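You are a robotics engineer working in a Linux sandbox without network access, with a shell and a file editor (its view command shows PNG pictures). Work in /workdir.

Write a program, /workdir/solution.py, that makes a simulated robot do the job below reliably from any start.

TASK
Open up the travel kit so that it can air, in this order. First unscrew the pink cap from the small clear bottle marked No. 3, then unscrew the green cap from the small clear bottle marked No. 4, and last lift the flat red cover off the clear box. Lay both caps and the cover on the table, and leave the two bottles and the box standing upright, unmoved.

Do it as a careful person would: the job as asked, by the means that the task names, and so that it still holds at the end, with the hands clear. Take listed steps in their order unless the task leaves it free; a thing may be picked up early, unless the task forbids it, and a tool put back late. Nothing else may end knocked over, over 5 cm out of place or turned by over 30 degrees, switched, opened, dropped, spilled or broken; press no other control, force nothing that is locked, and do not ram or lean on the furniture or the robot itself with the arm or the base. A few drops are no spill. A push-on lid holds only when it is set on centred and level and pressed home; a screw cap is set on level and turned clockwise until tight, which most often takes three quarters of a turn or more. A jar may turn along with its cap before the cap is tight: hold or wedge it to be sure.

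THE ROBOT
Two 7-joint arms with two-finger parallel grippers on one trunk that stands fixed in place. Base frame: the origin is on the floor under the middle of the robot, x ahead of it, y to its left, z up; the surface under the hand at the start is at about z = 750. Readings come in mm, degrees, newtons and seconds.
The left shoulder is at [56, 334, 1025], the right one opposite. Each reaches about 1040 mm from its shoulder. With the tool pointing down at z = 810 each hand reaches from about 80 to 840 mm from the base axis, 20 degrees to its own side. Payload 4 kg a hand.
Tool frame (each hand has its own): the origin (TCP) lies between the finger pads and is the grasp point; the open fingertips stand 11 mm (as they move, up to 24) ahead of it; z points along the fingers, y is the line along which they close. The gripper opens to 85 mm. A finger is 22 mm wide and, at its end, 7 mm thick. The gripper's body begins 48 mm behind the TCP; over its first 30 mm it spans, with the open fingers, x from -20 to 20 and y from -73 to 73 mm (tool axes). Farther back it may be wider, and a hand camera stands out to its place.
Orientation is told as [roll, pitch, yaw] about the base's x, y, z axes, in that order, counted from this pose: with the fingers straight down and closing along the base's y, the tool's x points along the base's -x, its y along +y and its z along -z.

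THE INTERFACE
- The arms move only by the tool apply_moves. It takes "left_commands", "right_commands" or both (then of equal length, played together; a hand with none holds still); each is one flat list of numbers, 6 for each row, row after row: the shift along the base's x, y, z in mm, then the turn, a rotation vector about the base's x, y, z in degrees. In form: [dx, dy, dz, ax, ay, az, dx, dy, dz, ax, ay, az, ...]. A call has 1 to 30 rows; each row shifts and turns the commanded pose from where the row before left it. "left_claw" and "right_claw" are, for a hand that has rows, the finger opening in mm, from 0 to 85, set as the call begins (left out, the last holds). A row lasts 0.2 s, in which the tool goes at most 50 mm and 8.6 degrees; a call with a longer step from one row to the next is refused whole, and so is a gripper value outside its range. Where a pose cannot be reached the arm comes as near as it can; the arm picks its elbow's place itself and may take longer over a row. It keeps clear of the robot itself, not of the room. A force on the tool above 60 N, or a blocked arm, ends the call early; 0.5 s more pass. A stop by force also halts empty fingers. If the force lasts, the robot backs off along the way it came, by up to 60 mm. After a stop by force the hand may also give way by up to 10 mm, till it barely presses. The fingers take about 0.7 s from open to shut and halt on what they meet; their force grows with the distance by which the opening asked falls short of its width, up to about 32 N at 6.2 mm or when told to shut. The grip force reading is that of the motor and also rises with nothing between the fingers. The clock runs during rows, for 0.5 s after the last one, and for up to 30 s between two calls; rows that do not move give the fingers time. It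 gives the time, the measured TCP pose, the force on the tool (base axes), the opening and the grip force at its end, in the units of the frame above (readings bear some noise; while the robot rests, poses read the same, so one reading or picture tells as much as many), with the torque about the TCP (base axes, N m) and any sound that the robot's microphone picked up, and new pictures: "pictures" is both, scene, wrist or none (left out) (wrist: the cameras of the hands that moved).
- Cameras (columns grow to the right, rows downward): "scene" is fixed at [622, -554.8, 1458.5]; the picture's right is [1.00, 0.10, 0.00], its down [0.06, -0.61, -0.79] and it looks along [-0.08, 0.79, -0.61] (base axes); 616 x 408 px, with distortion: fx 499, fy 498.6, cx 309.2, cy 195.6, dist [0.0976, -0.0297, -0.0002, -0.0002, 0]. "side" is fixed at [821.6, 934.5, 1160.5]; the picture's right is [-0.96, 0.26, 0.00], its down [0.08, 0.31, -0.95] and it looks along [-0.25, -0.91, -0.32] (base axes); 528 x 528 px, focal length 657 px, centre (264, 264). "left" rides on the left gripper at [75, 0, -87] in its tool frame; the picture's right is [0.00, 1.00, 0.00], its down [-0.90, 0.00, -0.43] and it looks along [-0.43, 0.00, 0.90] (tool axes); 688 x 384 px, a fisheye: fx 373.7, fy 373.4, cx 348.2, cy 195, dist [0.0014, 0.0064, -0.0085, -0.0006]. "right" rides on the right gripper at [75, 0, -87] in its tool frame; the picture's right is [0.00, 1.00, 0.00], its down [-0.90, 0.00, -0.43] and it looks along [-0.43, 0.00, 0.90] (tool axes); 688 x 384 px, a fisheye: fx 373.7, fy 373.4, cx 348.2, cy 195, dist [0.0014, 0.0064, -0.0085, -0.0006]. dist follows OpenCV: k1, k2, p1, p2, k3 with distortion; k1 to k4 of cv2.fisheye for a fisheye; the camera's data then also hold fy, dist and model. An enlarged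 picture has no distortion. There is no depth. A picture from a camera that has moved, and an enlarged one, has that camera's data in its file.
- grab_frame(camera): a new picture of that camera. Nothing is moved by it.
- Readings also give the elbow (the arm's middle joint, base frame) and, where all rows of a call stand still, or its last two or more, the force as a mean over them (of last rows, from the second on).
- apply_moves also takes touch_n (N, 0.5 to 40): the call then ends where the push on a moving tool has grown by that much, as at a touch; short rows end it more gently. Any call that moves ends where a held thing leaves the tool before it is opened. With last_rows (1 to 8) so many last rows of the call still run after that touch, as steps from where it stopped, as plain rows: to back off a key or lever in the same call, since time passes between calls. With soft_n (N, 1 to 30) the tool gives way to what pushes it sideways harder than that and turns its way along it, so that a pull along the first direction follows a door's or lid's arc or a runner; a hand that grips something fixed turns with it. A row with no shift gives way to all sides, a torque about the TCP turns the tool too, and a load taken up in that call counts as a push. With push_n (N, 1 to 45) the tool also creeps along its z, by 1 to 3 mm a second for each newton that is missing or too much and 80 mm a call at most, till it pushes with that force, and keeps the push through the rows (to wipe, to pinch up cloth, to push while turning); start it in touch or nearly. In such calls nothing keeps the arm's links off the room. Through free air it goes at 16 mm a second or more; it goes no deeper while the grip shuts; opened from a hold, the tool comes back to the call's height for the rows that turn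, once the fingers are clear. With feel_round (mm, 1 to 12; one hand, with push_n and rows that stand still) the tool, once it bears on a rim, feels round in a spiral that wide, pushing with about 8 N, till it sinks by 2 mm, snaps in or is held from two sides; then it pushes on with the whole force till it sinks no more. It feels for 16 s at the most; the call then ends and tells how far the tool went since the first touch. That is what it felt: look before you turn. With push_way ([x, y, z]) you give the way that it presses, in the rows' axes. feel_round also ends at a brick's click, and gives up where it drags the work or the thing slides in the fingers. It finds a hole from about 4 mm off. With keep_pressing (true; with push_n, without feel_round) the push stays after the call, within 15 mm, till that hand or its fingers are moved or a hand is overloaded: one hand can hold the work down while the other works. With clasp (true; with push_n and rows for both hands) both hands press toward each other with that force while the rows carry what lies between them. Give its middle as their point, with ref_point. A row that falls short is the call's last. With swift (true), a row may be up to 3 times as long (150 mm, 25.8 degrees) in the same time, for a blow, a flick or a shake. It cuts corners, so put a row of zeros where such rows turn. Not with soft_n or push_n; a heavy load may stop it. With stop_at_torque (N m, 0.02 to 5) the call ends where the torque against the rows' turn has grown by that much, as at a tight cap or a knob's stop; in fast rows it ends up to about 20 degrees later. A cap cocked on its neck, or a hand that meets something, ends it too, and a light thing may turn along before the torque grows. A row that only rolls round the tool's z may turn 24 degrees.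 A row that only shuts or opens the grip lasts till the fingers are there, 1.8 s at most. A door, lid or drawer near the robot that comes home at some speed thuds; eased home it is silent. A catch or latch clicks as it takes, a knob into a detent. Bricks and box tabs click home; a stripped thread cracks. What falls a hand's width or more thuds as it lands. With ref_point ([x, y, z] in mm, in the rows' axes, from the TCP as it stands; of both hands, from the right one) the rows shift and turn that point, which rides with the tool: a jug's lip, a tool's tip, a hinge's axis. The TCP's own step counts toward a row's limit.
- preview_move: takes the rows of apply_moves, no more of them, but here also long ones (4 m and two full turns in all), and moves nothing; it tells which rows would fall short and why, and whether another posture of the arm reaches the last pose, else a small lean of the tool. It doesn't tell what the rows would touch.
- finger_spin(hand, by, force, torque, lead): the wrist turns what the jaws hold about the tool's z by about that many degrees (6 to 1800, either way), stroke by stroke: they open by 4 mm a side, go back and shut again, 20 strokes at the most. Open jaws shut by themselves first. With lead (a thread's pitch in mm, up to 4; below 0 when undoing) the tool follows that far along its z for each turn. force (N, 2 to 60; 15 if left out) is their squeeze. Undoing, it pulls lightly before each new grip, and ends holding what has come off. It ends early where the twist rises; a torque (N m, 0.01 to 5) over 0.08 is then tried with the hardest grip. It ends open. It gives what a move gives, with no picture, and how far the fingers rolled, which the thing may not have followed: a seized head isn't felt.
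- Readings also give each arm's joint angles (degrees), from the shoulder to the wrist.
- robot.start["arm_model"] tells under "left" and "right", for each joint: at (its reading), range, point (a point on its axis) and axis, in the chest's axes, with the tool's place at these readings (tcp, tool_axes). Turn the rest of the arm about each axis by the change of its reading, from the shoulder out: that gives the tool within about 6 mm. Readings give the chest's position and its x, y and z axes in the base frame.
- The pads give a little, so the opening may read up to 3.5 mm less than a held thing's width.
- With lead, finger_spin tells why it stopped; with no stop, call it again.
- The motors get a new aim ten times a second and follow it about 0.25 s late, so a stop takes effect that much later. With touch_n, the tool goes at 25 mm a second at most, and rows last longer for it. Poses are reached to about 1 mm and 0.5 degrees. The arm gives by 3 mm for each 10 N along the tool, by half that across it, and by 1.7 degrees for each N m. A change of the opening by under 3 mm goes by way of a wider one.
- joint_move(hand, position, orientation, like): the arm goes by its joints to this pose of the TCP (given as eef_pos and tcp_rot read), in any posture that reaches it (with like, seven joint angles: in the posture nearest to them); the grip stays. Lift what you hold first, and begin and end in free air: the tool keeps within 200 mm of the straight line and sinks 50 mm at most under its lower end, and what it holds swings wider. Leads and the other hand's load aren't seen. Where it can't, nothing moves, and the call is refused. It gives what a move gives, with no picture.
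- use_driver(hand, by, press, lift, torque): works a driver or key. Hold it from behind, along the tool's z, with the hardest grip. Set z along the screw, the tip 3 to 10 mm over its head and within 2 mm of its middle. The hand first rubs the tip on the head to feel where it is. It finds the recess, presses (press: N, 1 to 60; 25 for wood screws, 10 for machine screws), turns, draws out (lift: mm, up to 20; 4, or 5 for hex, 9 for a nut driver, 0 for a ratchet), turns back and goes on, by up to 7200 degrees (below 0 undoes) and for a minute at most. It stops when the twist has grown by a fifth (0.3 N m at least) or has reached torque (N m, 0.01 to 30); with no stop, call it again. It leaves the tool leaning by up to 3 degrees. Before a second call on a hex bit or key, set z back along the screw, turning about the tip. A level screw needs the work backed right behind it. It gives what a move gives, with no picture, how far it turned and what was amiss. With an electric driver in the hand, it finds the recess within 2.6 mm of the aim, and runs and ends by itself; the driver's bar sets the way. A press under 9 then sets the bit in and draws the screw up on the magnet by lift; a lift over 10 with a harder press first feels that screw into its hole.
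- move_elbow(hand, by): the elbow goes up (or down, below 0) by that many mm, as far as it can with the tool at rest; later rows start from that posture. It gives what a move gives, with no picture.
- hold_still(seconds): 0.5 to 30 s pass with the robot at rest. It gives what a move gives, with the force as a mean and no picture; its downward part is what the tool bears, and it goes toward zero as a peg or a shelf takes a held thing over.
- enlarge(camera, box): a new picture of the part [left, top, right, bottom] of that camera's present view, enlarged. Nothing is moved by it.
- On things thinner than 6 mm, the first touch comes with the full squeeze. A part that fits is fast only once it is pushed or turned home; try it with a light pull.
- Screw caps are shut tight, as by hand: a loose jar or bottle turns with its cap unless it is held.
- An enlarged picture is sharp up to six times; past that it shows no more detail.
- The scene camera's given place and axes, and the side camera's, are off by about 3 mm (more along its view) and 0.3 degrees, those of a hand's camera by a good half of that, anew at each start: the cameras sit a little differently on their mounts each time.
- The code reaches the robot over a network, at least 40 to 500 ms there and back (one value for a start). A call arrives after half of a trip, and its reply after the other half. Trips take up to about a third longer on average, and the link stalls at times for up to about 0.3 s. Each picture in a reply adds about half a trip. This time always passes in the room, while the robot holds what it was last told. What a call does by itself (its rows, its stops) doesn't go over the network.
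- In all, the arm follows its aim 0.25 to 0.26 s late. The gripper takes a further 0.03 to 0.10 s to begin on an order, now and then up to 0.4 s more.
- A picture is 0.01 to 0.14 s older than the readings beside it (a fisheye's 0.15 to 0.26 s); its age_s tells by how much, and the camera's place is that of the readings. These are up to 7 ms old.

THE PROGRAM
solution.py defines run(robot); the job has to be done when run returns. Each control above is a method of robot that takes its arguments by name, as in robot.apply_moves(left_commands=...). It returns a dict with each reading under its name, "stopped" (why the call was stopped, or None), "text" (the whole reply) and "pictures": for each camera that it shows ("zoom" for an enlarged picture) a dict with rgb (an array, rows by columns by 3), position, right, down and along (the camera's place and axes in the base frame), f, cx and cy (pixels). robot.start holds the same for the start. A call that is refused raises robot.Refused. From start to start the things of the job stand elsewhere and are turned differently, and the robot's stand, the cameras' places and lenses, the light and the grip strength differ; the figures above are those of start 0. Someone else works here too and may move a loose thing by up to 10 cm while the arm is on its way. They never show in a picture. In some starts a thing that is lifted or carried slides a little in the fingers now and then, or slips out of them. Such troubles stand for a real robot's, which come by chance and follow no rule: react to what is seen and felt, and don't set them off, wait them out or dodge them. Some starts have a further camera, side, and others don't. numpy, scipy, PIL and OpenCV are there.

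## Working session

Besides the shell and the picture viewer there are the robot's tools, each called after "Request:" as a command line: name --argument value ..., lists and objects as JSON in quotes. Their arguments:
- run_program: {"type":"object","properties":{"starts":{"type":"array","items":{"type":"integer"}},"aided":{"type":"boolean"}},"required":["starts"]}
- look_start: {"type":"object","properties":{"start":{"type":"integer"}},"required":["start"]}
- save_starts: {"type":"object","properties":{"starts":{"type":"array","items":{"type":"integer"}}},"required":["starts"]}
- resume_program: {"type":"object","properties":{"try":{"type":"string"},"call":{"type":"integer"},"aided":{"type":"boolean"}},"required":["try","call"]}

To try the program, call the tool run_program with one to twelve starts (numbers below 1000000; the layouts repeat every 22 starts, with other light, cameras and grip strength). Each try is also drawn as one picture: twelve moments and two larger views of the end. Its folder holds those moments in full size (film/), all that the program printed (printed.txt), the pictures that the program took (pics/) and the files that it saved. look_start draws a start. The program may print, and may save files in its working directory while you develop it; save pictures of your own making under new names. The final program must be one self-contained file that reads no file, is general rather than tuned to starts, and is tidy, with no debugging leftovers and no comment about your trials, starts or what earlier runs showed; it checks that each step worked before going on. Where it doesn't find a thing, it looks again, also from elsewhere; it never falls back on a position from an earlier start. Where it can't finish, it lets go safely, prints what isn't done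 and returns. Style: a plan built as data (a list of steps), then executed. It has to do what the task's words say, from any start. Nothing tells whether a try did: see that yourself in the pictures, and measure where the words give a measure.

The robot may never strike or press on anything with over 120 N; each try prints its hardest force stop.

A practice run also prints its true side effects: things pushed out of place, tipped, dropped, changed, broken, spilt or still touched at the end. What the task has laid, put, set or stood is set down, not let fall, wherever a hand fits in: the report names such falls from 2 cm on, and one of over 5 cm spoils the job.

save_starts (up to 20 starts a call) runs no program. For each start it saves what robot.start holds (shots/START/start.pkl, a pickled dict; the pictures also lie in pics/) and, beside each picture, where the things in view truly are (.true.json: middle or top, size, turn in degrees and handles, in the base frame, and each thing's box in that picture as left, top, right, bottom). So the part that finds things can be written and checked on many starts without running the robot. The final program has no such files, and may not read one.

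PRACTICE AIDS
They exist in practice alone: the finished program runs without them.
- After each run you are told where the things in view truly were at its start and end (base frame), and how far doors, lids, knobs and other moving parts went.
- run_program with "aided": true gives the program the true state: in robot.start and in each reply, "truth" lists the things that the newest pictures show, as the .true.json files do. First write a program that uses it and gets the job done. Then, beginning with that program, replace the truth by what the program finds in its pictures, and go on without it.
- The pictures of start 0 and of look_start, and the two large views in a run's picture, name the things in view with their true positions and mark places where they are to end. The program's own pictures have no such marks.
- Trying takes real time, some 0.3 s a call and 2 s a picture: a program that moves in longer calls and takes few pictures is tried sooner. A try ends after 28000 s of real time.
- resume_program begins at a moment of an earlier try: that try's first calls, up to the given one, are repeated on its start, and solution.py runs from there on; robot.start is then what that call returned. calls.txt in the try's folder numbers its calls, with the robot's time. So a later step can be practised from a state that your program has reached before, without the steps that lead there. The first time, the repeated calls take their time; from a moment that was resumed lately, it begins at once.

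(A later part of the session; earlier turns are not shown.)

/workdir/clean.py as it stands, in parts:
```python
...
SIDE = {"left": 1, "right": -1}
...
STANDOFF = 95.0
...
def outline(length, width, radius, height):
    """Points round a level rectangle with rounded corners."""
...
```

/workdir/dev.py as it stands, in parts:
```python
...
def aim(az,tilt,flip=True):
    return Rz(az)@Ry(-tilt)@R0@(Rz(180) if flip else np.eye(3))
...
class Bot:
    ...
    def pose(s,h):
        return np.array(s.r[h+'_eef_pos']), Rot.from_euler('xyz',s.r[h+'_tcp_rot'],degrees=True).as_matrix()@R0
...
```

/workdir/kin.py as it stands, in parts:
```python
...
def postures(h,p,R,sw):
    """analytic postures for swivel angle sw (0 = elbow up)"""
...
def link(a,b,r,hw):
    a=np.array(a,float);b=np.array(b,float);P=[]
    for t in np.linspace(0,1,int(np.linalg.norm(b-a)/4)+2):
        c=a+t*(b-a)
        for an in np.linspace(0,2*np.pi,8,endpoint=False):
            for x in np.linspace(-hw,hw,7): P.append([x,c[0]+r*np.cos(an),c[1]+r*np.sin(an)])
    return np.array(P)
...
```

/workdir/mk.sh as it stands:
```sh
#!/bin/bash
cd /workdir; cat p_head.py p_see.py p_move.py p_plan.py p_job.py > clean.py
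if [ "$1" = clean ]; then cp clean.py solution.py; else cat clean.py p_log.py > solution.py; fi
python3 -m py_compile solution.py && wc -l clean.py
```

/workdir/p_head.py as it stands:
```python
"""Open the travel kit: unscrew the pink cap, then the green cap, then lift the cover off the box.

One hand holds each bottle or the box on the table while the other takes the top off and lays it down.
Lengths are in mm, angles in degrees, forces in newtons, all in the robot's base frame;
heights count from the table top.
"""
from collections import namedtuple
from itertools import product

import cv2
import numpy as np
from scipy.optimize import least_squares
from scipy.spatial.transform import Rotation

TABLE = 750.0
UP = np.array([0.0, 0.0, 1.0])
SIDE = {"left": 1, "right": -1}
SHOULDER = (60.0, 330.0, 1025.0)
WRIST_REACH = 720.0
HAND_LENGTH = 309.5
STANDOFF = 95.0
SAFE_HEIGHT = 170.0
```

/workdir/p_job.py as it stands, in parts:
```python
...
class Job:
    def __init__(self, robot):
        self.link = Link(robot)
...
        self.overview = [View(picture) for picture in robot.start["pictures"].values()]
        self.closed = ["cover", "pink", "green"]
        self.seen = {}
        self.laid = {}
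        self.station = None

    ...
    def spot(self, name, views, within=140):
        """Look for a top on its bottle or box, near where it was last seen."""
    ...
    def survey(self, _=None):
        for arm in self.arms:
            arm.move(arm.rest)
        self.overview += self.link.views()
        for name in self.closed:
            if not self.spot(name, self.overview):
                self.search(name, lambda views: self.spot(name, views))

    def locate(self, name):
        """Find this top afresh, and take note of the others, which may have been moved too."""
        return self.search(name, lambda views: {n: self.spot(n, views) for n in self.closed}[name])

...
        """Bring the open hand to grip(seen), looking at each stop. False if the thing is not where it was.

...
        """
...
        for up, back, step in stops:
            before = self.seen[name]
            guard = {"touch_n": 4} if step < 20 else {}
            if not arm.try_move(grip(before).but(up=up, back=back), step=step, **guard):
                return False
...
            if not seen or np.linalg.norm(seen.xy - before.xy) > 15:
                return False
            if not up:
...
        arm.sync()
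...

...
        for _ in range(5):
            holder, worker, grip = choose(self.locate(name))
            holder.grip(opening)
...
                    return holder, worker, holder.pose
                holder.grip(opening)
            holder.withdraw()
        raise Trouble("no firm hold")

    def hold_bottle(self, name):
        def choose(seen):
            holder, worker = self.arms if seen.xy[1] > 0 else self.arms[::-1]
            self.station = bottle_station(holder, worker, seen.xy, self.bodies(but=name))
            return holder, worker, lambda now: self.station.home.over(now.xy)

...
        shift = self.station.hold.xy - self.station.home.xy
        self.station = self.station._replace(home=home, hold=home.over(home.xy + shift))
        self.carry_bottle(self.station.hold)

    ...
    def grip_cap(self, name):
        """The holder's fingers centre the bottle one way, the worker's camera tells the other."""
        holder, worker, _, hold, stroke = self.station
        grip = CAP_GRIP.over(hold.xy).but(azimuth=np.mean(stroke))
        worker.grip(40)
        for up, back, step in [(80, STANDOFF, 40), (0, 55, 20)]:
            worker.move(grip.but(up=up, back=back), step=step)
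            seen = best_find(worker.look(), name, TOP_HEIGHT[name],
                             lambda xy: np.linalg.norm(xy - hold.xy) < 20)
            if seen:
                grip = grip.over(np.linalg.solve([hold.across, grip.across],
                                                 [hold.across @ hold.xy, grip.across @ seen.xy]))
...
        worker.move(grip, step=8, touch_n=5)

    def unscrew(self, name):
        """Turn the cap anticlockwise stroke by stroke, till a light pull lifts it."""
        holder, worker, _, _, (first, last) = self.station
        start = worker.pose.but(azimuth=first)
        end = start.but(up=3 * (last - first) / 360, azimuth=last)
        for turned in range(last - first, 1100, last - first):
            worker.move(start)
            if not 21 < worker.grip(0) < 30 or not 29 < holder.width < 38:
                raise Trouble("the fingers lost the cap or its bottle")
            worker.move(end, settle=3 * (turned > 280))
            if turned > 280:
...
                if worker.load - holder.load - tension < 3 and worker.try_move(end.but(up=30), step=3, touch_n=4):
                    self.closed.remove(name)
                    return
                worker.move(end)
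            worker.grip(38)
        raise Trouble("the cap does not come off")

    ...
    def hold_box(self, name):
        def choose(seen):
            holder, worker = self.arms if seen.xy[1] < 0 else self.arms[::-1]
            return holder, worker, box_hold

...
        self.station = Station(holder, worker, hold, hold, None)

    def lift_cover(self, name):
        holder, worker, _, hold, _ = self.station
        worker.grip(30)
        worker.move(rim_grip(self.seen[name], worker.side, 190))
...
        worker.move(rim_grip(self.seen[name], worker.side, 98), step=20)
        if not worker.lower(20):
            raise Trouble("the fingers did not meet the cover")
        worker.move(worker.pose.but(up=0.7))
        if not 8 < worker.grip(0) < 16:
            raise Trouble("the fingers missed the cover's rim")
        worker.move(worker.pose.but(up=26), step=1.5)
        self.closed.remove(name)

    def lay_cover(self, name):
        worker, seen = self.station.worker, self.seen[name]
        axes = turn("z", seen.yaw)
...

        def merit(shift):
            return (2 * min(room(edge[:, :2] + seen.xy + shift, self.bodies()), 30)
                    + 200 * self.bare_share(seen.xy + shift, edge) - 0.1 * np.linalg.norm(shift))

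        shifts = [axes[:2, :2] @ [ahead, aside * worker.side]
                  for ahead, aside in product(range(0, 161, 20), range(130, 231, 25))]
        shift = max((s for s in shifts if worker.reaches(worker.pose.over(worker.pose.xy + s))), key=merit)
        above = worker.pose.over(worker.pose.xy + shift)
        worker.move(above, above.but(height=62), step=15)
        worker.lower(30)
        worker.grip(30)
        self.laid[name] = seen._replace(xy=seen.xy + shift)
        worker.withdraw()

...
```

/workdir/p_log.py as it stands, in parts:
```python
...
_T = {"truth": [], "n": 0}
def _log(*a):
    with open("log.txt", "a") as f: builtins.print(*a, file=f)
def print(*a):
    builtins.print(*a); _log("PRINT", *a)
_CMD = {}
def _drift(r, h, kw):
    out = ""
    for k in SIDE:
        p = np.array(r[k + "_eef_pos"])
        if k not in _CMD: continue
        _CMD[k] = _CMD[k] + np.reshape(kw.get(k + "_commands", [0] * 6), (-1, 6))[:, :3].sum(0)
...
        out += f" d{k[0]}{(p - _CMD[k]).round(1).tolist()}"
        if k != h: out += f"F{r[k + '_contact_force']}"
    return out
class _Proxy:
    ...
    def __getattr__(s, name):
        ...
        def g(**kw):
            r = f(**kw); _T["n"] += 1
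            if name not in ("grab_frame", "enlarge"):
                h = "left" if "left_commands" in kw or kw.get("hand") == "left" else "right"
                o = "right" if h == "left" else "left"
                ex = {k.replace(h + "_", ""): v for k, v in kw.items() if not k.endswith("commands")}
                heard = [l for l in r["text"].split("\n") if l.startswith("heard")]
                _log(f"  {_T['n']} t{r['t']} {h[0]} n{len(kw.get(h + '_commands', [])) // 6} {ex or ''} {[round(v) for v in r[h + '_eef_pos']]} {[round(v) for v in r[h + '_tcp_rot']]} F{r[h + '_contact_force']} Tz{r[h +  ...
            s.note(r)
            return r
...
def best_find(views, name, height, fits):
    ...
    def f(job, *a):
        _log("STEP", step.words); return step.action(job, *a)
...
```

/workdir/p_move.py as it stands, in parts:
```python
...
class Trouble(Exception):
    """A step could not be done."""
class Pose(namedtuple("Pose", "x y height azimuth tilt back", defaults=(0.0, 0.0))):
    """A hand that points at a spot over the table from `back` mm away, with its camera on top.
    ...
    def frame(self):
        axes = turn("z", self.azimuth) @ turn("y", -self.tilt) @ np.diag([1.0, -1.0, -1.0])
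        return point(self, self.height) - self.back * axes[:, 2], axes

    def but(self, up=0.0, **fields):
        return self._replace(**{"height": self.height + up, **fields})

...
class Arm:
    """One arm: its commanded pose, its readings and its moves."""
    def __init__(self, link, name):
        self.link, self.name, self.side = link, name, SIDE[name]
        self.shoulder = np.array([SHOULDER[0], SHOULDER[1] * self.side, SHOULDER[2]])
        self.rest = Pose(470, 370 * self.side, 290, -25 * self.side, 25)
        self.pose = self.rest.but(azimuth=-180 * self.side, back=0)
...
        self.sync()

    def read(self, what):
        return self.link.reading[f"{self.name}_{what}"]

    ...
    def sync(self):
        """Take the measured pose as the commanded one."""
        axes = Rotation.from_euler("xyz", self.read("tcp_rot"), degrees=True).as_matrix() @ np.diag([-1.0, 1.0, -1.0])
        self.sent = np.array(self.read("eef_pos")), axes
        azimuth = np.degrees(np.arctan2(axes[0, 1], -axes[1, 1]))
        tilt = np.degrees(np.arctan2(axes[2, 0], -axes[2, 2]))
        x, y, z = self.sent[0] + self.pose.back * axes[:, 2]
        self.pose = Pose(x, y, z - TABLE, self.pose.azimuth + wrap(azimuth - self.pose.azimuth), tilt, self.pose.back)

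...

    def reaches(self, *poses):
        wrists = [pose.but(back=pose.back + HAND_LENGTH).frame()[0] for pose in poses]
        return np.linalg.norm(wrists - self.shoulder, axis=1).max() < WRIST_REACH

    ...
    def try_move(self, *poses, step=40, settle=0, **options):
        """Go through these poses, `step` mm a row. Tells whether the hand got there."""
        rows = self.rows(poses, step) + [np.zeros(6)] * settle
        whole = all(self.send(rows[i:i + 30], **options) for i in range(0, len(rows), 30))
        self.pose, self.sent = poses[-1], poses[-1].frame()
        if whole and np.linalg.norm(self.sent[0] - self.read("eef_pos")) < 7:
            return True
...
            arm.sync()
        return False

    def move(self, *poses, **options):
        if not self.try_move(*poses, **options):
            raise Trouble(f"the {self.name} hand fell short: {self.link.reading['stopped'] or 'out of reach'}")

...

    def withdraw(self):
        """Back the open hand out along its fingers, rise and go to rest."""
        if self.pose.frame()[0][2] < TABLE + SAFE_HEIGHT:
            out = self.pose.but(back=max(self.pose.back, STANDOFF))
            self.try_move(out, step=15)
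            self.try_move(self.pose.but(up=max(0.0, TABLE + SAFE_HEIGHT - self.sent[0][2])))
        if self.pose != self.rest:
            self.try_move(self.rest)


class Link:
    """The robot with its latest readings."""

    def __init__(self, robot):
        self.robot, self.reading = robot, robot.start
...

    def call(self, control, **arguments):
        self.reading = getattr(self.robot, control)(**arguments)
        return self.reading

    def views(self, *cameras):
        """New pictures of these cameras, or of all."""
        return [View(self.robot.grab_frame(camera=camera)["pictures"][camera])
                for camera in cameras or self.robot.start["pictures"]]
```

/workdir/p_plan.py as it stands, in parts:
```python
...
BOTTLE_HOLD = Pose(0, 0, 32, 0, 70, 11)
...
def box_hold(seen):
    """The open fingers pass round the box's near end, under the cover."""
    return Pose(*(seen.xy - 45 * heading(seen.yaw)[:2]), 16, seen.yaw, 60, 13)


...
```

```bash
cd /workdir; python3 - <<'E'
def sub(f,a,b):
    s=open(f).read(); assert s.count(a)==1,(f,a,s.count(a)); open(f,'w').write(s.replace(a,b))
sub('p_move.py','''        self.sync()
        return False
''','''        for arm in self.link.arms:
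            arm.sync()
        return False
''')
sub('p_move.py','''        self.robot, self.reading = robot, robot.start
''','''        self.robot, self.reading = robot, robot.start
        self.arms = [Arm(self, name) for name in SIDE]
''')
sub('p_move.py','''        self.pose = self.rest.but(azimuth=-180 * self.side, back=0)
''','''        self.pose = self.rest.but(azimuth=-180 * self.side, back=0)
        self.camera_offset = 0.0
''')
sub('p_move.py','''    def reaches(''','''    def look(self):
        view, = self.link.views(self.name)
        view.origin += self.camera_offset * view.axes[0]
        return [view]

    def reaches(''')
sub('p_plan.py','seen.xy - 50 * heading','seen.xy - 45 * heading')
sub('p_job.py','''        self.left, self.right = self.arms = [Arm(self.link, name) for name in SIDE]
''','''        self.arms = self.link.arms
''')
s=open('p_job.py').read()
i=s.index('    def close_in'); j=s.index('    def hold_bottle')
s=s[:i]+'''    def close_in(self, arm, name, grip, backs):
        """Bring the open hand to grip(seen), looking at each stop. False if the thing is not where it was.

        The look from above tells the distance best; the low looks only mend the aim sideways.
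        """
        stops = [(110, backs[0], 40), (0, backs[0], 25), *[(0, back, 10) for back in backs[1:]]]
        for up, back, step in stops:
            before = self.seen[name]
            guard = {"touch_n": 4} if step < 20 else {}
            if not arm.try_move(grip(before).but(up=up, back=back), step=step, **guard):
                return False
            seen = self.spot(name, arm.look())
            if not seen or np.linalg.norm(seen.xy - before.xy) > 15:
                return False
            if not up:
                self.seen[name] = seen._replace(xy=before.xy + arm.pose.across * (arm.pose.across @ (seen.xy - before.xy)))
        arm.sync()
        return arm.try_move(grip(self.seen[name]), step=5, touch_n=4)

    def take_hold(self, name, choose, backs, opening, closing, widths):
        for _ in range(5):
            holder, worker, grip = choose(self.locate(name))
            holder.grip(opening)
            if self.close_in(holder, name, grip, backs):
                if widths[0] < holder.grip(closing) < widths[1]:
                    return holder, worker, holder.pose
                holder.grip(opening)
            holder.withdraw()
        raise Trouble("no firm hold")

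'''+s[j:]
open('p_job.py','w').write(s)
sub('p_job.py','''        stops = [(110, STANDOFF, 40), (0, STANDOFF, 25), (0, 50, 10), (0, BOTTLE_HOLD.back, 10)]
        home = self.take_hold(name, choose, stops, 75, (29, 38))[2]
''','''        holder, _, home = self.take_hold(name, choose, (STANDOFF, 50, 15), 75, 0, (29, 38))
        if seen := self.spot(name, holder.look(), within=10):
            holder.camera_offset += home.across @ (seen.xy - holder.read("eef_pos")[:2])
''')
sub('p_job.py','''        stops = [(110, STANDOFF + 10, 40), (0, STANDOFF + 10, 25), (0, 60, 10)]
        holder, worker, hold = self.take_hold(name, choose, stops, 85, (72, 82))
''','''        holder, worker, hold = self.take_hold(name, choose, (STANDOFF + 15, 65), 85, 70, (74, 82))
''')
sub('p_job.py','best_find(self.link.views(worker.name), name','best_find(worker.look(), name')
sub('p_job.py','self.spot(name, self.link.views(worker.name), within=20)','self.spot(name, worker.look(), within=20)')
sub('p_job.py','''        worker.move(grip, step=8, touch_n=5)
''','''        worker.sync()
        worker.move(grip, step=8, touch_n=5)
''')
sub('p_job.py','''                load = worker.load
                worker.move(end.but(up=4), step=2, settle=3)
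                if worker.load - load < 2 and''','''                tension = worker.load - holder.load
                worker.move(end.but(up=5), step=2, settle=3)
                if worker.load - holder.load - tension < 3 and''')
sub('p_job.py','edge = outline(180, 108, 30, 0) @ axes.T','edge = outline(220, 108, 30, 0) @ axes.T')
sub('p_log.py','if k == h and r["stopped"]','if r["stopped"]')
E
cat > brief.sh <<'E'
#!/bin/bash
# brief.sh run_dir : key lines of a log
sed -E 's/Tz[-0-9.]+ //; s/ d[lr]\[[^]]*\](F\[[^]]*\])?//g; s/stopped in row [0-9]+ \((left|right) hand\): the force on the tool changed by as much.*/touch/' $1/log.txt | cut -c1-${2:-200}
E
chmod +x brief.sh; ./mk.sh
```

```text
642 clean.py
```

Request:
run_program --starts '[0,3,5,12,16,17]' --aided true

```text
start 0: the program ran to its end; ended at 416 s after 199 calls; force stops 0; side effects: none; picture: runs/015_start0/film.png
truly, at the start (base frame, mm): travel bottle middle [840.0, 392.0, 790.0], turned -90.0 degrees; travel bottle middle [780.0, -78.0, 790.0], turned -90.0 degrees; travel box middle [520.0, 142.0, 780.0], turned 0.0 degrees; lid middle [520.0, 142.0, 809.0], turned 0.0 degrees; travel bottle cap middle [780.0, -78.0, 823.0], turned -90.0 degrees
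truly, at the end (base frame, mm): travel bottle middle [840.0, 391.0, 790.0], turned -92.0 degrees; travel bottle middle [778.0, -77.0, 790.0], turned -91.0 degrees; travel box middle [521.0, 141.0, 780.0], turned 0.0 degrees; lid middle [539.0, 294.0, 768.0], turned 0.0 degrees; travel bottle cap middle [760.0, 264.0, 761.0], turned -88.0 degrees; microfibre cloth middle [793.0, -492.0, 753.0], its own corners [[704.0, -410.0, 753.0], [710.0, -576.0, 753.0], [877.0, -572.0, 753.0], [871.0, -406.0, 753.0]], 100% lying open
truly, parts that move: lens solution bottle flip lid turns from 0 (shut) to 150 (open) degrees: -0 at the start, -0 to -0 on the way, -0 at the end; outlet switch turns from -6 (shut) to 6 (open) degrees: -6 at the start, -6 to -6 on the way, -6 at the end
Both caps and the cover lie on the table.

start 3: the program ran to its end; ended at 4 s after 1 calls; force stops 0; side effects: none; picture: runs/015_start3/film.png
truly, at the start (base frame, mm): travel bottle middle [790.0, 242.0, 790.0], turned -90.0 degrees; travel bottle middle [730.0, -228.0, 790.0], turned -90.0 degrees; travel box middle [470.0, -8.0, 780.0], turned 0.0 degrees; travel bottle cap middle [730.0, -228.0, 823.0], turned -90.0 degrees; lid middle [470.0, -8.0, 809.0], turned 0.0 degrees
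truly, at the end (base frame, mm): travel bottle middle [790.0, 242.0, 790.0], turned -90.0 degrees; travel bottle middle [730.0, -228.0, 790.0], turned -90.0 degrees; travel box middle [470.0, -8.0, 780.0], turned 0.0 degrees; travel bottle cap middle [730.0, -228.0, 823.0], turned -90.0 degrees; lid middle [470.0, -8.0, 809.0], turned 0.0 degrees
Stopped: the left hand fell short: out of reach. Not done: find the bottles and the box; hold the bottle with the pink cap; reach for the pink cap; unscrew the pink cap; lay the pink cap on the table; leave the bottle of the pink cap standing; hold the bottle with the green cap; reach for the green cap; unscrew the green cap; lay the green cap on the table; leave the bottle of the green cap standing; hold the box; lift the cover off; lay the cover on the table; leave the box standing

start 5: the program ran to its end; ended at 4 s after 1 calls; force stops 0; side effects: none; picture: runs/015_start5/film.png
truly, at the start (base frame, mm): travel bottle middle [790.0, 263.0, 790.0], turned -90.0 degrees; travel bottle middle [730.0, -207.0, 790.0], turned -90.0 degrees; travel box middle [470.0, 13.0, 780.0], turned 0.0 degrees; lid middle [470.0, 13.0, 809.0], turned 0.0 degrees; travel bottle cap middle [730.0, -207.0, 823.0], turned -90.0 degrees
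truly, at the end (base frame, mm): travel bottle middle [790.0, 263.0, 790.0], turned -90.0 degrees; travel bottle middle [730.0, -207.0, 790.0], turned -90.0 degrees; travel box middle [470.0, 13.0, 780.0], turned 0.0 degrees; lid middle [470.0, 13.0, 809.0], turned 0.0 degrees; travel bottle cap middle [730.0, -207.0, 823.0], turned -90.0 degrees
Stopped: the left hand fell short: out of reach. Not done: find the bottles and the box; hold the bottle with the pink cap; reach for the pink cap; unscrew the pink cap; lay the pink cap on the table; leave the bottle of the pink cap standing; hold the bottle with the green cap; reach for the green cap; unscrew the green cap; lay the green cap on the table; leave the bottle of the green cap standing; hold the box; lift the cover off; lay the cover on the table; leave the box standing

start 12: the program ran to its end; ended at 368 s after 203 calls; force stops 0; side effects: none; picture: runs/015_start12/film.png
truly, at the start (base frame, mm): travel bottle middle [890.0, 269.0, 790.0], turned -90.0 degrees; travel bottle middle [830.0, -201.0, 790.0], turned -90.0 degrees; travel box middle [570.0, 19.0, 780.0], turned 0.0 degrees; lid middle [570.0, 19.0, 809.0], turned 0.0 degrees; travel bottle cap middle [830.0, -201.0, 823.0], turned -90.0 degrees
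truly, at the end (base frame, mm): travel bottle middle [888.0, 270.0, 790.0], turned -91.0 degrees; travel bottle middle [831.0, -202.0, 790.0], turned -91.0 degrees; travel box middle [571.0, 19.0, 780.0], turned 0.0 degrees; lid middle [592.0, 175.0, 768.0], turned -1.0 degrees; travel bottle cap middle [719.0, -164.0, 761.0], turned -67.0 degrees
truly, parts that move: lens solution bottle flip lid turns from 0 (shut) to 150 (open) degrees: -0 at the start, -0 to -0 on the way, -0 at the end
Both caps and the cover lie on the table.

start 16: the program ran to its end; ended at 348 s after 201 calls; force stops 0; side effects: none; picture: runs/015_start16/film.png
truly, at the start (base frame, mm): travel bottle middle [890.0, 213.0, 790.0], turned -90.0 degrees; travel bottle middle [830.0, -257.0, 790.0], turned -90.0 degrees; travel box middle [570.0, -37.0, 780.0], turned 0.0 degrees; lid middle [570.0, -37.0, 809.0], turned 0.0 degrees; travel bottle cap middle [890.0, 213.0, 823.0], turned -90.0 degrees
truly, at the end (base frame, mm): travel bottle middle [890.0, 215.0, 790.0], turned -102.0 degrees; travel bottle middle [831.0, -257.0, 790.0], turned -91.0 degrees; travel box middle [570.0, -37.0, 780.0], turned 0.0 degrees; lid middle [571.0, -166.0, 768.0], turned 1.0 degrees; travel bottle cap middle [768.0, -205.0, 761.0], turned -65.0 degrees
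truly, parts that move: lens solution bottle flip lid turns from 0 (shut) to 150 (open) degrees: -0 at the start, -0 to -0 on the way, -0 at the end
Both caps and the cover lie on the table.

start 17: the program ran to its end; ended at 36 s after 26 calls; force stops 0; side effects: spare bottle is still touched; picture: runs/015_start17/film.png
truly, at the start (base frame, mm): travel bottle middle [840.0, 121.0, 790.0], turned -90.0 degrees; travel bottle middle [780.0, -349.0, 790.0], turned -90.0 degrees; travel box middle [520.0, -129.0, 780.0], turned 0.0 degrees; lid middle [520.0, -129.0, 809.0], turned 0.0 degrees; travel bottle cap middle [780.0, -349.0, 823.0], turned -90.0 degrees
truly, at the end (base frame, mm): travel bottle middle [839.0, 120.0, 790.0], turned -90.0 degrees; travel bottle middle [780.0, -349.0, 790.0], turned -90.0 degrees; travel box middle [520.0, -129.0, 780.0], turned 0.0 degrees; travel bottle cap middle [839.0, 120.0, 824.0], turned -90.0 degrees; lens solution bottle middle [1145.0, 118.0, 828.0], turned 94.0 degrees; artificial flower pot middle [1123.0, 214.0, 848.0], turned -90.0 degrees; lens solution bottle cap middle [1145.0, 118.0, 902.0], turned 94.0 degrees; lens solution bottle flip lid middle [1145.0, 117.0, 913.0], turned to -0.0 degrees (shut 0.0, open 150.0); lid middle [520.0, -129.0, 809.0], turned 0.0 degrees; travel bottle cap middle [780.0, -349.0, 823.0], turned -90.0 degrees
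truly, parts that move: lens solution bottle flip lid turns from 0 (shut) to 150 (open) degrees: -0 at the start, -0 to -0 on the way, -0 at the end
Stopped: the right hand fell short: out of reach. Not done: reach for the pink cap; unscrew the pink cap; lay the pink cap on the table; leave the bottle of the pink cap standing; hold the bottle with the green cap; reach for the green cap; unscrew the green cap; lay the green cap on the table; leave the bottle of the green cap standing; hold the box; lift the cover off; lay the cover on the table; leave the box standing
```

```bash
cd /workdir; for s in 3 5; do cut -c1-220 runs/015_start$s/log.txt | grep -v PRINT; done; tail -8 runs/015_start17/log.txt | cut -c1-220; for s in 12 16; do echo == $s; ./brief.sh runs/015_start$s 170 | sed -n '/STEP hold the box/,$p'; done; for s in 0 12 16; do grep SEE runs/015_start$s/log.txt | awk '{printf "%s ", $0} /./{print ""}' | sed -E 's/ +/ /g' | grep "views 1" | awk -F'err' '{split($1,a," "); printf "%s:%s%s  ", a[2],substr(a[3],1,1),$2}'; echo; done
```

```text
      TRUTH bottle [790, 242, 790] y-90.0 t0; bottle [730, -228, 790] y-90.0 t0; box [470, -8, 780] y0.0 t0; bottle cap [730, -228, 823] y-90.0 t0; lid [470, -8, 809] y0.0 t0
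STEP find the bottles and the box
  1 t3.8 l n20  [395, 464, 1049] [0, 13, 82] F[-0.3, 0.0, -0.2] Tz0.0 w85.2/85.3 q[19, 52, 111, 93, -48, 117, -175]  dl[-74.7, 93.9, 9.2] dr[0.0, 0.0, 0.1]F[-0.6, 0.7, 0.3] 
      TRUTH bottle [790, 263, 790] y-90.0 t0; bottle [730, -207, 790] y-90.0 t0; box [470, 13, 780] y0.0 t0; lid [470, 13, 809] y0.0 t0; bottle cap [730, -207, 823] y-90.0 t0
STEP find the bottles and the box
  1 t3.5 l n20  [430, 512, 1023] [0, 13, 81] F[0.5, -1.1, -0.6] Tz0.02 w85.4/85.1 q[11, 56, 105, 87, -55, 117, -175]  dl[-40.0, 141.9, -16.8] dr[0.1, -0.1, 0.0]F[-0.1, 0.0, 0.3] 
  21 t26.9 l n1 {'claw': 0} [836, 130, 786] [1, 70, 109] F[0.5, 0.5, 0.0] Tz-0.01 w32.7/85.3 q[-14, 89, -32, 33, -44, 60, 110]  dl[-0.5, 0.5, -0.2] dr[-0.5, -0.4, 0.1]F[-0.7, 0.8, -0.2] 
    SEE 22 pink h73.5 views 1 [839.2 117. ] yaw 0.0 s 0.94 err [ 0.2 -3. ]
STEP reach for the pink cap
  23 t28.4 r n1 {'claw': 40} [470, -370, 1040] [0, 25, -155] F[-0.3, -0.2, 0.2] Tz-0.01 w40.3/32.7 q[92, -2, 111, 112, -19, 49, 55]  dl[-0.5, 0.5, -0.3]F[1.0, 0.6, 1.1] dr[-0.5, -0.4, 0.1] 
  24 t33.7 r n15  [768, 78, 955] [0, 60, -150] F[0.2, 0.6, 0.5] Tz-0.02 w40.3/32.7 q[175, -68, 108, 84, 127, 42, -79]  dl[-0.3, 0.3, -0.1]F[0.2, 0.0, 0.1] dr[-1.0, 0.1, -1.6] 
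    SEE 25 pink h73.5 views 1 [838.5 119.5] yaw 0.0 s 0.97 err [-0.5 -0.5]
  26 t35.5 r n6  [786, 88, 890] [0, 60, -150] F[0.7, -0.1, 0.1] Tz-0.01 w40.3/32.7 q[175, -86, 94, 81, 139, 50, -67]  dl[-0.3, 0.2, -0.1]F[0.1, 0.3, 0.2] dr[-11.8, -8.5, 33.1] 
PRINT Stopped: the right hand fell short: out of reach. Not done: reach for the pink cap; unscrew the pink cap; lay the pink cap on the table; leave the bottle of the pink cap standing; hold the bottle with the green cap
== 12
STEP hold the box
    SEE 176 cover h59.5 views 4 [570.1  16. ] yaw 0.7 s 0.95 err [ 0.1 -3. ]
  177 t309.4 r n1 {'claw': 85} [469, -368, 1042] [0, 25, -155] F[-0.7, -0.2, 0.2] w85.2/50.7 q[-61, 4, -45, 109, -17, 48, 50]  
  178 t316.8 r n12  [431, 13, 929] [0, 60, -179] F[1.0, -1.1, 0.3] w85.2/50.7 q[38, 46, -50, 122, 100, 88, -149]  
    SEE 179 cover h59.5 views 1 [569.8  18.1] yaw 0.1 s 0.97 err [-0.2 -0.9]
  180 t319.0 r n5  [431, 14, 819] [0, 60, -180] F[0.2, -0.3, 0.4] w85.2/50.7 q[44, 62, -41, 122, 110, 92, -163]  
    SEE 181 cover h59.5 views 1 [563.6  18. ] yaw -0.0 s 0.93 err [-6.4 -1. ]
  182 t322.0 r n5 {'touch_n': 4} [470, 16, 798] [0, 60, 180] F[-0.4, -0.1, 0.3] w85.2/50.7 q[40, 64, -38, 118, 115, 89, -160]  
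    SEE 183 cover h59.5 views 1 [568.8  18.1] yaw -0.0 s 0.94 err [-1.2 -0.9]
  184 t325.3 r n11 {'touch_n': 4} [512, 20, 773] [0, 60, -180] F[-1.4, 0.2, -0.5] w85.2/50.7 q[36, 67, -36, 113, 121, 85, -157]  
  185 t326.9 r n1 {'claw': 70} [512, 20, 774] [0, 60, -180] F[-0.3, 0.0, 0.1] w77.8/50.7 q[36, 67, -36, 113, 121, 85, -157]  
STEP lift the cover off
  186 t329.0 l n1 {'claw': 30} [470, 369, 1042] [0, 25, 155] F[-0.7, -0.6, 0.0] w30.4/77.8 q[6, 1, 25, 111, -23, 51, 56]  
  187 t332.5 l n10  [535, 60, 940] [0, 0, -180] F[0.0, 0.2, 0.1] w30.4/77.8 q[41, 37, 22, 74, -14, 70, -19]  
    SEE 188 cover h59.5 views 1 [565.6  19.6] yaw -0.4 s 0.98 err [-5.4  0.6]
  189 t335.3 l n5  [531, 64, 852] [0, 0, 180] F[0.0, -0.1, 0.6] w30.4/77.8 q[40, 42, 20, 82, -15, 57, -16]  
  190 t338.5 l n17 {'touch_n': 2.0} [531, 63, 838] [0, 0, 180] F[0.1, 0.5, 0.7] w30.4/77.8 q[40, 44, 19, 83, -16, 55, -16]  STOP touch
  191 t339.4 l n1  [530, 64, 838] [0, 0, 179] F[-0.4, 0.1, 0.7] w30.4/77.8 q[40, 43, 19, 84, -16, 55, -15]  
  192 t340.7 l n1 {'claw': 0} [530, 63, 838] [0, 0, 180] F[0.3, -1.2, 0.9] w11.8/77.8 q[40, 43, 19, 84, -16, 55, -15]  
  193 t345.1 l n18  [531, 62, 863] [0, 0, 180] F[-0.6, 0.3, 0.0] w11.8/77.8 q[40, 41, 19, 82, -15, 58, -16] heard: pop  
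      TRUTH lid [571, 19, 834] y0.0 t0
STEP lay the cover on the table
  194 t348.8 l n15  [550, 219, 810] [0, 0, 180] F[-0.8, 0.1, -1.0] w11.8/77.8 q[23, 42, 17, 93, -16, 46, 1]  
      TRUTH lid [591, 175, 781] y0.0 t0
  195 t352.1 l n26 {'touch_n': 2.0} [552, 218, 798] [0, 0, 180] F[-0.1, -0.6, -0.8] w11.8/77.8 q[23, 43, 18, 93, -18, 45, 3]  STOP touch
      TRUTH lid [592, 175, 768] y-1.0 t0
  196 t353.2 l n1 {'claw': 30} [552, 218, 798] [0, 0, 180] F[-0.2, -0.5, 0.6] w29.9/77.8 q[23, 43, 18, 93, -18, 45, 3]  
  197 t355.5 l n7  [553, 219, 893] [0, 0, 180] F[0.0, -0.6, 0.4] w29.9/77.8 q[25, 35, 20, 88, -13, 58, 0]  
  198 t356.4 l n1  [552, 220, 921] [0, 0, 180] F[-1.6, -1.2, -0.2] w29.9/77.8 q[25, 33, 21, 86, -12, 62, -1]  
  199 t359.1 l n9  [468, 369, 1039] [0, 25, 155] F[0.8, 0.2, -0.9] w29.9/77.1 q[3, 1, 22, 112, -23, 49, 56]  
STEP leave the box standing
  200 t360.3 r n1 {'claw': 85} [512, 20, 774] [0, 60, -180] F[-0.4, 0.3, 0.5] w85.2/29.9 q[36, 67, -36, 113, 121, 85, -157]  
  201 t362.2 r n6  [441, 19, 816] [0, 60, -180] F[-0.8, 0.1, 0.4] w85.2/29.9 q[43, 63, -41, 120, 111, 92, -161]  
  202 t363.5 r n3  [440, 21, 921] [0, 60, -180] F[0.5, 0.0, 0.4] w85.2/29.9 q[38, 48, -49, 120, 102, 88, -149]  
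  203 t367.6 r n12  [467, -370, 1040] [0, 25, -155] F[-0.5, 0.6, -0.5] w85.2/29.9 q[-76, 49, -111, 109, 52, 68, -17]  
PRINT Both caps and the cover lie on the table.
== 16
STEP hold the box
    SEE 174 cover h59.5 views 4 [572.1 -35.5] yaw 0.4 s 0.97 err [2.1 1.5]
  175 t294.0 l n1 {'claw': 85} [470, 370, 1039] [0, 25, 155] F[-0.2, -0.1, -0.3] w84.7/76.0 q[-29, 3, -11, 110, -21, 50, 54]  
  176 t300.6 l n12  [432, -35, 930] [1, 60, -179] F[-0.5, 0.6, 0.4] w84.7/76.0 q[47, 41, -37, 117, 96, 79, -148]  
    SEE 177 cover h59.5 views 1 [570.4 -35.6] yaw -0.1 s 0.97 err [0.4 1.4]
  178 t302.5 l n5  [432, -34, 820] [0, 60, -180] F[-0.7, 0.2, 0.2] w84.7/76.0 q[52, 57, -31, 118, 106, 81, -163]  
    SEE 179 cover h59.5 views 1 [562.5 -36.4] yaw -0.2 s 0.93 err [-7.5  0.6]
  180 t305.9 l n5 {'touch_n': 4} [468, -36, 798] [0, 60, -180] F[-0.8, 0.5, -0.5] w84.7/76.0 q[48, 60, -28, 115, 111, 79, -162]  
    SEE 181 cover h59.5 views 1 [566.7 -36.5] yaw -0.2 s 0.94 err [-3.3  0.5]
  182 t309.0 l n11 {'touch_n': 4} [516, -37, 772] [0, 60, 179] F[-0.4, 1.2, -0.3] w84.7/76.0 q[45, 63, -25, 110, 117, 75, -160]  
  183 t310.0 l n1 {'claw': 70} [516, -37, 772] [0, 60, 179] F[0.8, -1.4, 1.2] w77.7/76.0 q[45, 63, -25, 110, 117, 75, -160]  
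STEP lift the cover off
  184 t311.4 r n1 {'claw': 30} [470, -371, 1040] [0, 25, -155] F[-0.7, 0.1, 0.3] w30.5/77.7 q[-67, 5, -52, 109, -15, 48, 49]  
  185 t314.2 r n10  [535, -78, 940] [0, 0, 180] F[0.2, 0.5, 0.2] w30.5/77.7 q[15, 37, -22, 75, 14, 69, -39]  
    SEE 186 cover h59.5 views 1 [569.7 -36.3] yaw 0.5 s 0.98 err [-0.3  0.7]
  187 t316.1 r n5  [535, -79, 847] [0, 0, -180] F[-0.3, -0.4, 0.0] w30.5/77.7 q[16, 43, -20, 82, 16, 56, -40]  
  188 t318.8 r n17 {'touch_n': 2.0} [535, -79, 837] [0, 0, -180] F[-0.5, -1.0, 0.8] w30.5/77.7 q[15, 44, -20, 83, 17, 54, -41]  STOP touch
  189 t319.6 r n1  [534, -79, 838] [0, 0, -179] F[0.3, 0.5, -0.5] w30.5/77.7 q[16, 44, -20, 83, 18, 54, -41]  
  190 t320.9 r n1 {'claw': 0} [535, -79, 838] [0, 0, -180] F[0.4, -1.1, -0.1] w11.8/77.7 q[16, 44, -20, 83, 18, 54, -41]  
  191 t325.1 r n18  [535, -79, 864] [0, 0, -180] F[-0.4, 0.2, -0.5] w11.8/77.7 q[15, 42, -21, 81, 16, 58, -40] heard: pop  
      TRUTH lid [570, -36, 834] y0.0 t0
STEP lay the cover on the table
  192 t328.4 r n13  [536, -208, 811] [0, 0, -180] F[-0.4, 0.3, -0.3] w11.8/77.7 q[1, 42, -20, 94, 18, 46, -29]  
      TRUTH lid [570, -165, 779] y0.0 t3
  193 t331.4 r n26 {'touch_n': 2.0} [536, -209, 800] [0, 0, -180] F[-0.3, 0.2, 0.4] w11.8/77.7 q[1, 43, -19, 95, 19, 44, -30]  STOP touch
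      TRUTH lid [571, -166, 770] y0.0 t1
  194 t332.4 r n1 {'claw': 30} [536, -209, 800] [0, 0, -180] F[0.6, 0.8, 0.4] w29.9/77.7 q[1, 43, -19, 95, 19, 44, -30]  
  195 t334.4 r n7  [535, -208, 896] [0, 0, -180] F[-0.2, -0.3, 0.1] w29.9/77.7 q[0, 34, -22, 90, 15, 57, -26]  
  196 t335.4 r n1  [535, -209, 921] [0, 0, -180] F[-1.2, -0.7, 0.6] w29.9/77.7 q[0, 33, -22, 88, 14, 61, -25]  
  197 t338.0 r n9  [470, -370, 1042] [0, 25, -155] F[0.0, -1.2, -0.6] w29.9/77.7 q[-58, 4, -42, 109, -17, 48, 50]  
STEP leave the box standing
  198 t339.0 l n1 {'claw': 85} [516, -37, 772] [0, 60, 179] F[-0.6, 0.3, -1.1] w85.4/29.9 q[45, 63, -25, 110, 117, 75, -160]  
  199 t340.8 l n6  [445, -36, 813] [0, 60, 179] F[-0.7, -0.2, 0.0] w85.4/29.9 q[51, 58, -30, 117, 108, 81, -163]  
  200 t342.1 l n3  [445, -36, 920] [0, 60, 179] F[0.4, -0.3, 1.3] w85.4/29.9 q[47, 43, -35, 117, 99, 77, -148]  
  201 t347.7 l n12  [471, 370, 1040] [0, 25, 155] F[-0.6, 0.6, 0.7] w85.4/29.9 q[-86, 22, -88, 109, 14, 47, 20]  
PRINT Both caps and the cover lie on the table.
13:p [-1.6 0.1]   15:p [-1.5 0.2]   17:p [-1.3 0. ]   19:p [-0.9 -0.4]   22:p [-0.7 0.1]   27:p [-1.2 1.6]   29:p [-1.1 1.3]   102:g [-2. 0.3]   104:g [-2.5 -0.5]   106:g [-2. -0.9]   108:g [-1.8 -0.5]   111:g [-1.7 -1.1]   114:g [-1.4 -1. ]   116:g [-0.5 -0.9]   175:c [-0.4 1. ]   177:c [-6.5 0.9]   179:c [-3.9 0.1]   184:c [-3.6 -1.6]   
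13:p [-2.3 0.8]   15:p [-1.8 -0.1]   17:p [-2.2 0.2]   19:p [-1.5 -0.3]   22:p [-2. -0.1]   27:p [ 0.4 -0.3]   29:p [-0.2 -1.7]   106:g [ 1. -1.7]   108:g [ 0.9 -1. ]   110:g [ 1.2 -1.1]   112:g [ 1.1 -1.1]   115:g [ 0.6 -1.1]   118:g [ 0.1 -0.3]   120:g [-0.8 0.3]   179:c [-0.2 -0.9]   181:c [-6.4 -1. ]   183:c [-1.2 -0.9]   188:c [-5.4 0.6]   
13:p [ 0.5 -0.2]   15:p [-0.4 1.8]   17:p [-0.5 2.1]   19:p [-0.5 1.3]   22:p [-0.1 1. ]   27:p [3.1 1.6]   29:p [1.7 1. ]   104:g [2.6 4.8]   106:g [0.8 1.4]   108:g [1.6 3.4]   110:g [1.3 2.3]   113:g [0.9 2.9]   116:g [ 0.1 -0.3]   118:g [-0.4 -0.1]   177:c [0.4 1.4]   179:c [-7.5 0.6]   181:c [-3.3 0.5]   186:c [-0.3 0.7]   
```

```bash
cd /workdir; python3 - <<'E'
from kin import *
for x,t in((600,30),(620,35),(640,40)):
    print(x,t,postures('left',np.array([x,330,1040.]),aim(0,t),0)[0][0].round())
def sub(f,a,b):
    s=open(f).read(); assert s.count(a)==1,(f,a,s.count(a)); open(f,'w').write(s.replace(a,b))
sub('p_move.py','self.rest = Pose(470, 370 * self.side, 290, -25 * self.side, 25)','self.rest = Pose(620, SHOULDER[1] * self.side, 290, 0, 35)')
s=open('p_move.py').read()
i=s.index('    def withdraw'); j=s.index('class Link')
s=s[:i]+'''    def withdraw(self):
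        """Back the open hand out along its fingers, rise and go to rest."""
        if self.sent[0][2] < TABLE + SAFE_HEIGHT - 10:
            if self.pose.tilt > 20:
                self.try_move(self.pose.but(back=max(self.pose.back, STANDOFF)), step=15)
            else:
                self.try_move(self.pose.but(up=40), step=15)
            self.try_move(self.pose.but(up=TABLE + SAFE_HEIGHT - self.sent[0][2]))
        if self.pose != self.rest and not self.go_to_rest():
            self.try_move(self.rest)
            self.go_to_rest()

    def go_to_rest(self):
        """Go by the joints, so that the elbow is up and no joint is left near its limit."""
        place, axes = self.rest.frame()
        angles = Rotation.from_matrix(axes @ FINGERS_DOWN).as_euler("xyz", degrees=True)
        try:
            reply = self.link.call("joint_move", hand=self.name, position=place.tolist(),
                                   orientation=angles.tolist(), like=REST_JOINTS)
        except self.link.robot.Refused:
            return False
        self.pose = self.rest
        for arm in self.link.arms if reply["stopped"] else [self]:
            arm.sync()
        if not reply["stopped"]:
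            self.pose = self.rest
        return not reply["stopped"]


'''+s[j:]
s=s.replace('.as_matrix() @ np.diag([-1.0, 1.0, -1.0])','.as_matrix() @ FINGERS_DOWN')
s=s.replace('self.rest.but(azimuth=-180 * self.side, back=0)','self.rest.but(azimuth=-180 * self.side)')
open('p_move.py','w').write(s)
sub('p_head.py','SAFE_HEIGHT = 170.0\n','SAFE_HEIGHT = 220.0\nREST_JOINTS = [0, 15, 0, 90, 0, 40, 0]\nFINGERS_DOWN = np.diag([-1.0, 1.0, -1.0])\n')
sub('p_job.py','''        for arm in self.arms:
            arm.move(arm.rest)
''','''        for arm in self.arms:
            arm.withdraw()
''')
sub('p_log.py','if r["stopped"]: _CMD[k] = p','if r["stopped"] or kw.get("hand") == k: _CMD[k] = p')
sub('p_log.py','''            r = f(**kw); _T["n"] += 1''','''            try: r = f(**kw)
            except s.Refused as e:
                _log("  REFUSED", name, str(e)[:300]); raise
            _T["n"] += 1''')
sub('p_log.py','if not k.endswith("commands")}','if not k.endswith("commands") and k not in ("position", "orientation", "like")}')
E
./mk.sh
cat > ev.sh <<'E'
#!/bin/bash
# ev.sh N : notable events of run N
for d in /workdir/runs/$1_*; do echo "== $d"; python3 - $d <<'P'
import sys,re
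L=open(sys.argv[1]+'/log.txt').read().split('\n'); step=''
for l in L:
    if l.startswith('STEP'): step=l[5:]
    odd=('REFUSED' in l or 'Error' in l or ('SEE' in l and l.endswith('None')) or ('heard' in l and 'pop' not in l) or ('STOP' in l and not ('changed by as' in l and step.startswith(('lay','lift','leave','hold the bottle with the pink')))) or (l.startswith('PRINT') and 'Both' not in l) or 'STATION' in l)
    if odd: print(' ['+step[:28]+']',re.sub(r' d[lr]\[[^]]*\](F\[[^]]*\])?','',l.strip())[:230])
P
done
E
chmod +x ev.sh
```

```text
600 30 [ -0.  13.   0. 100.   0.  36.  -0.]
620 35 [ -0.  14.   0. 103.   0.  29.  -0.]
640 40 [ -0.  15.   0. 105.   0.  21.  -0.]
663 clean.py
```

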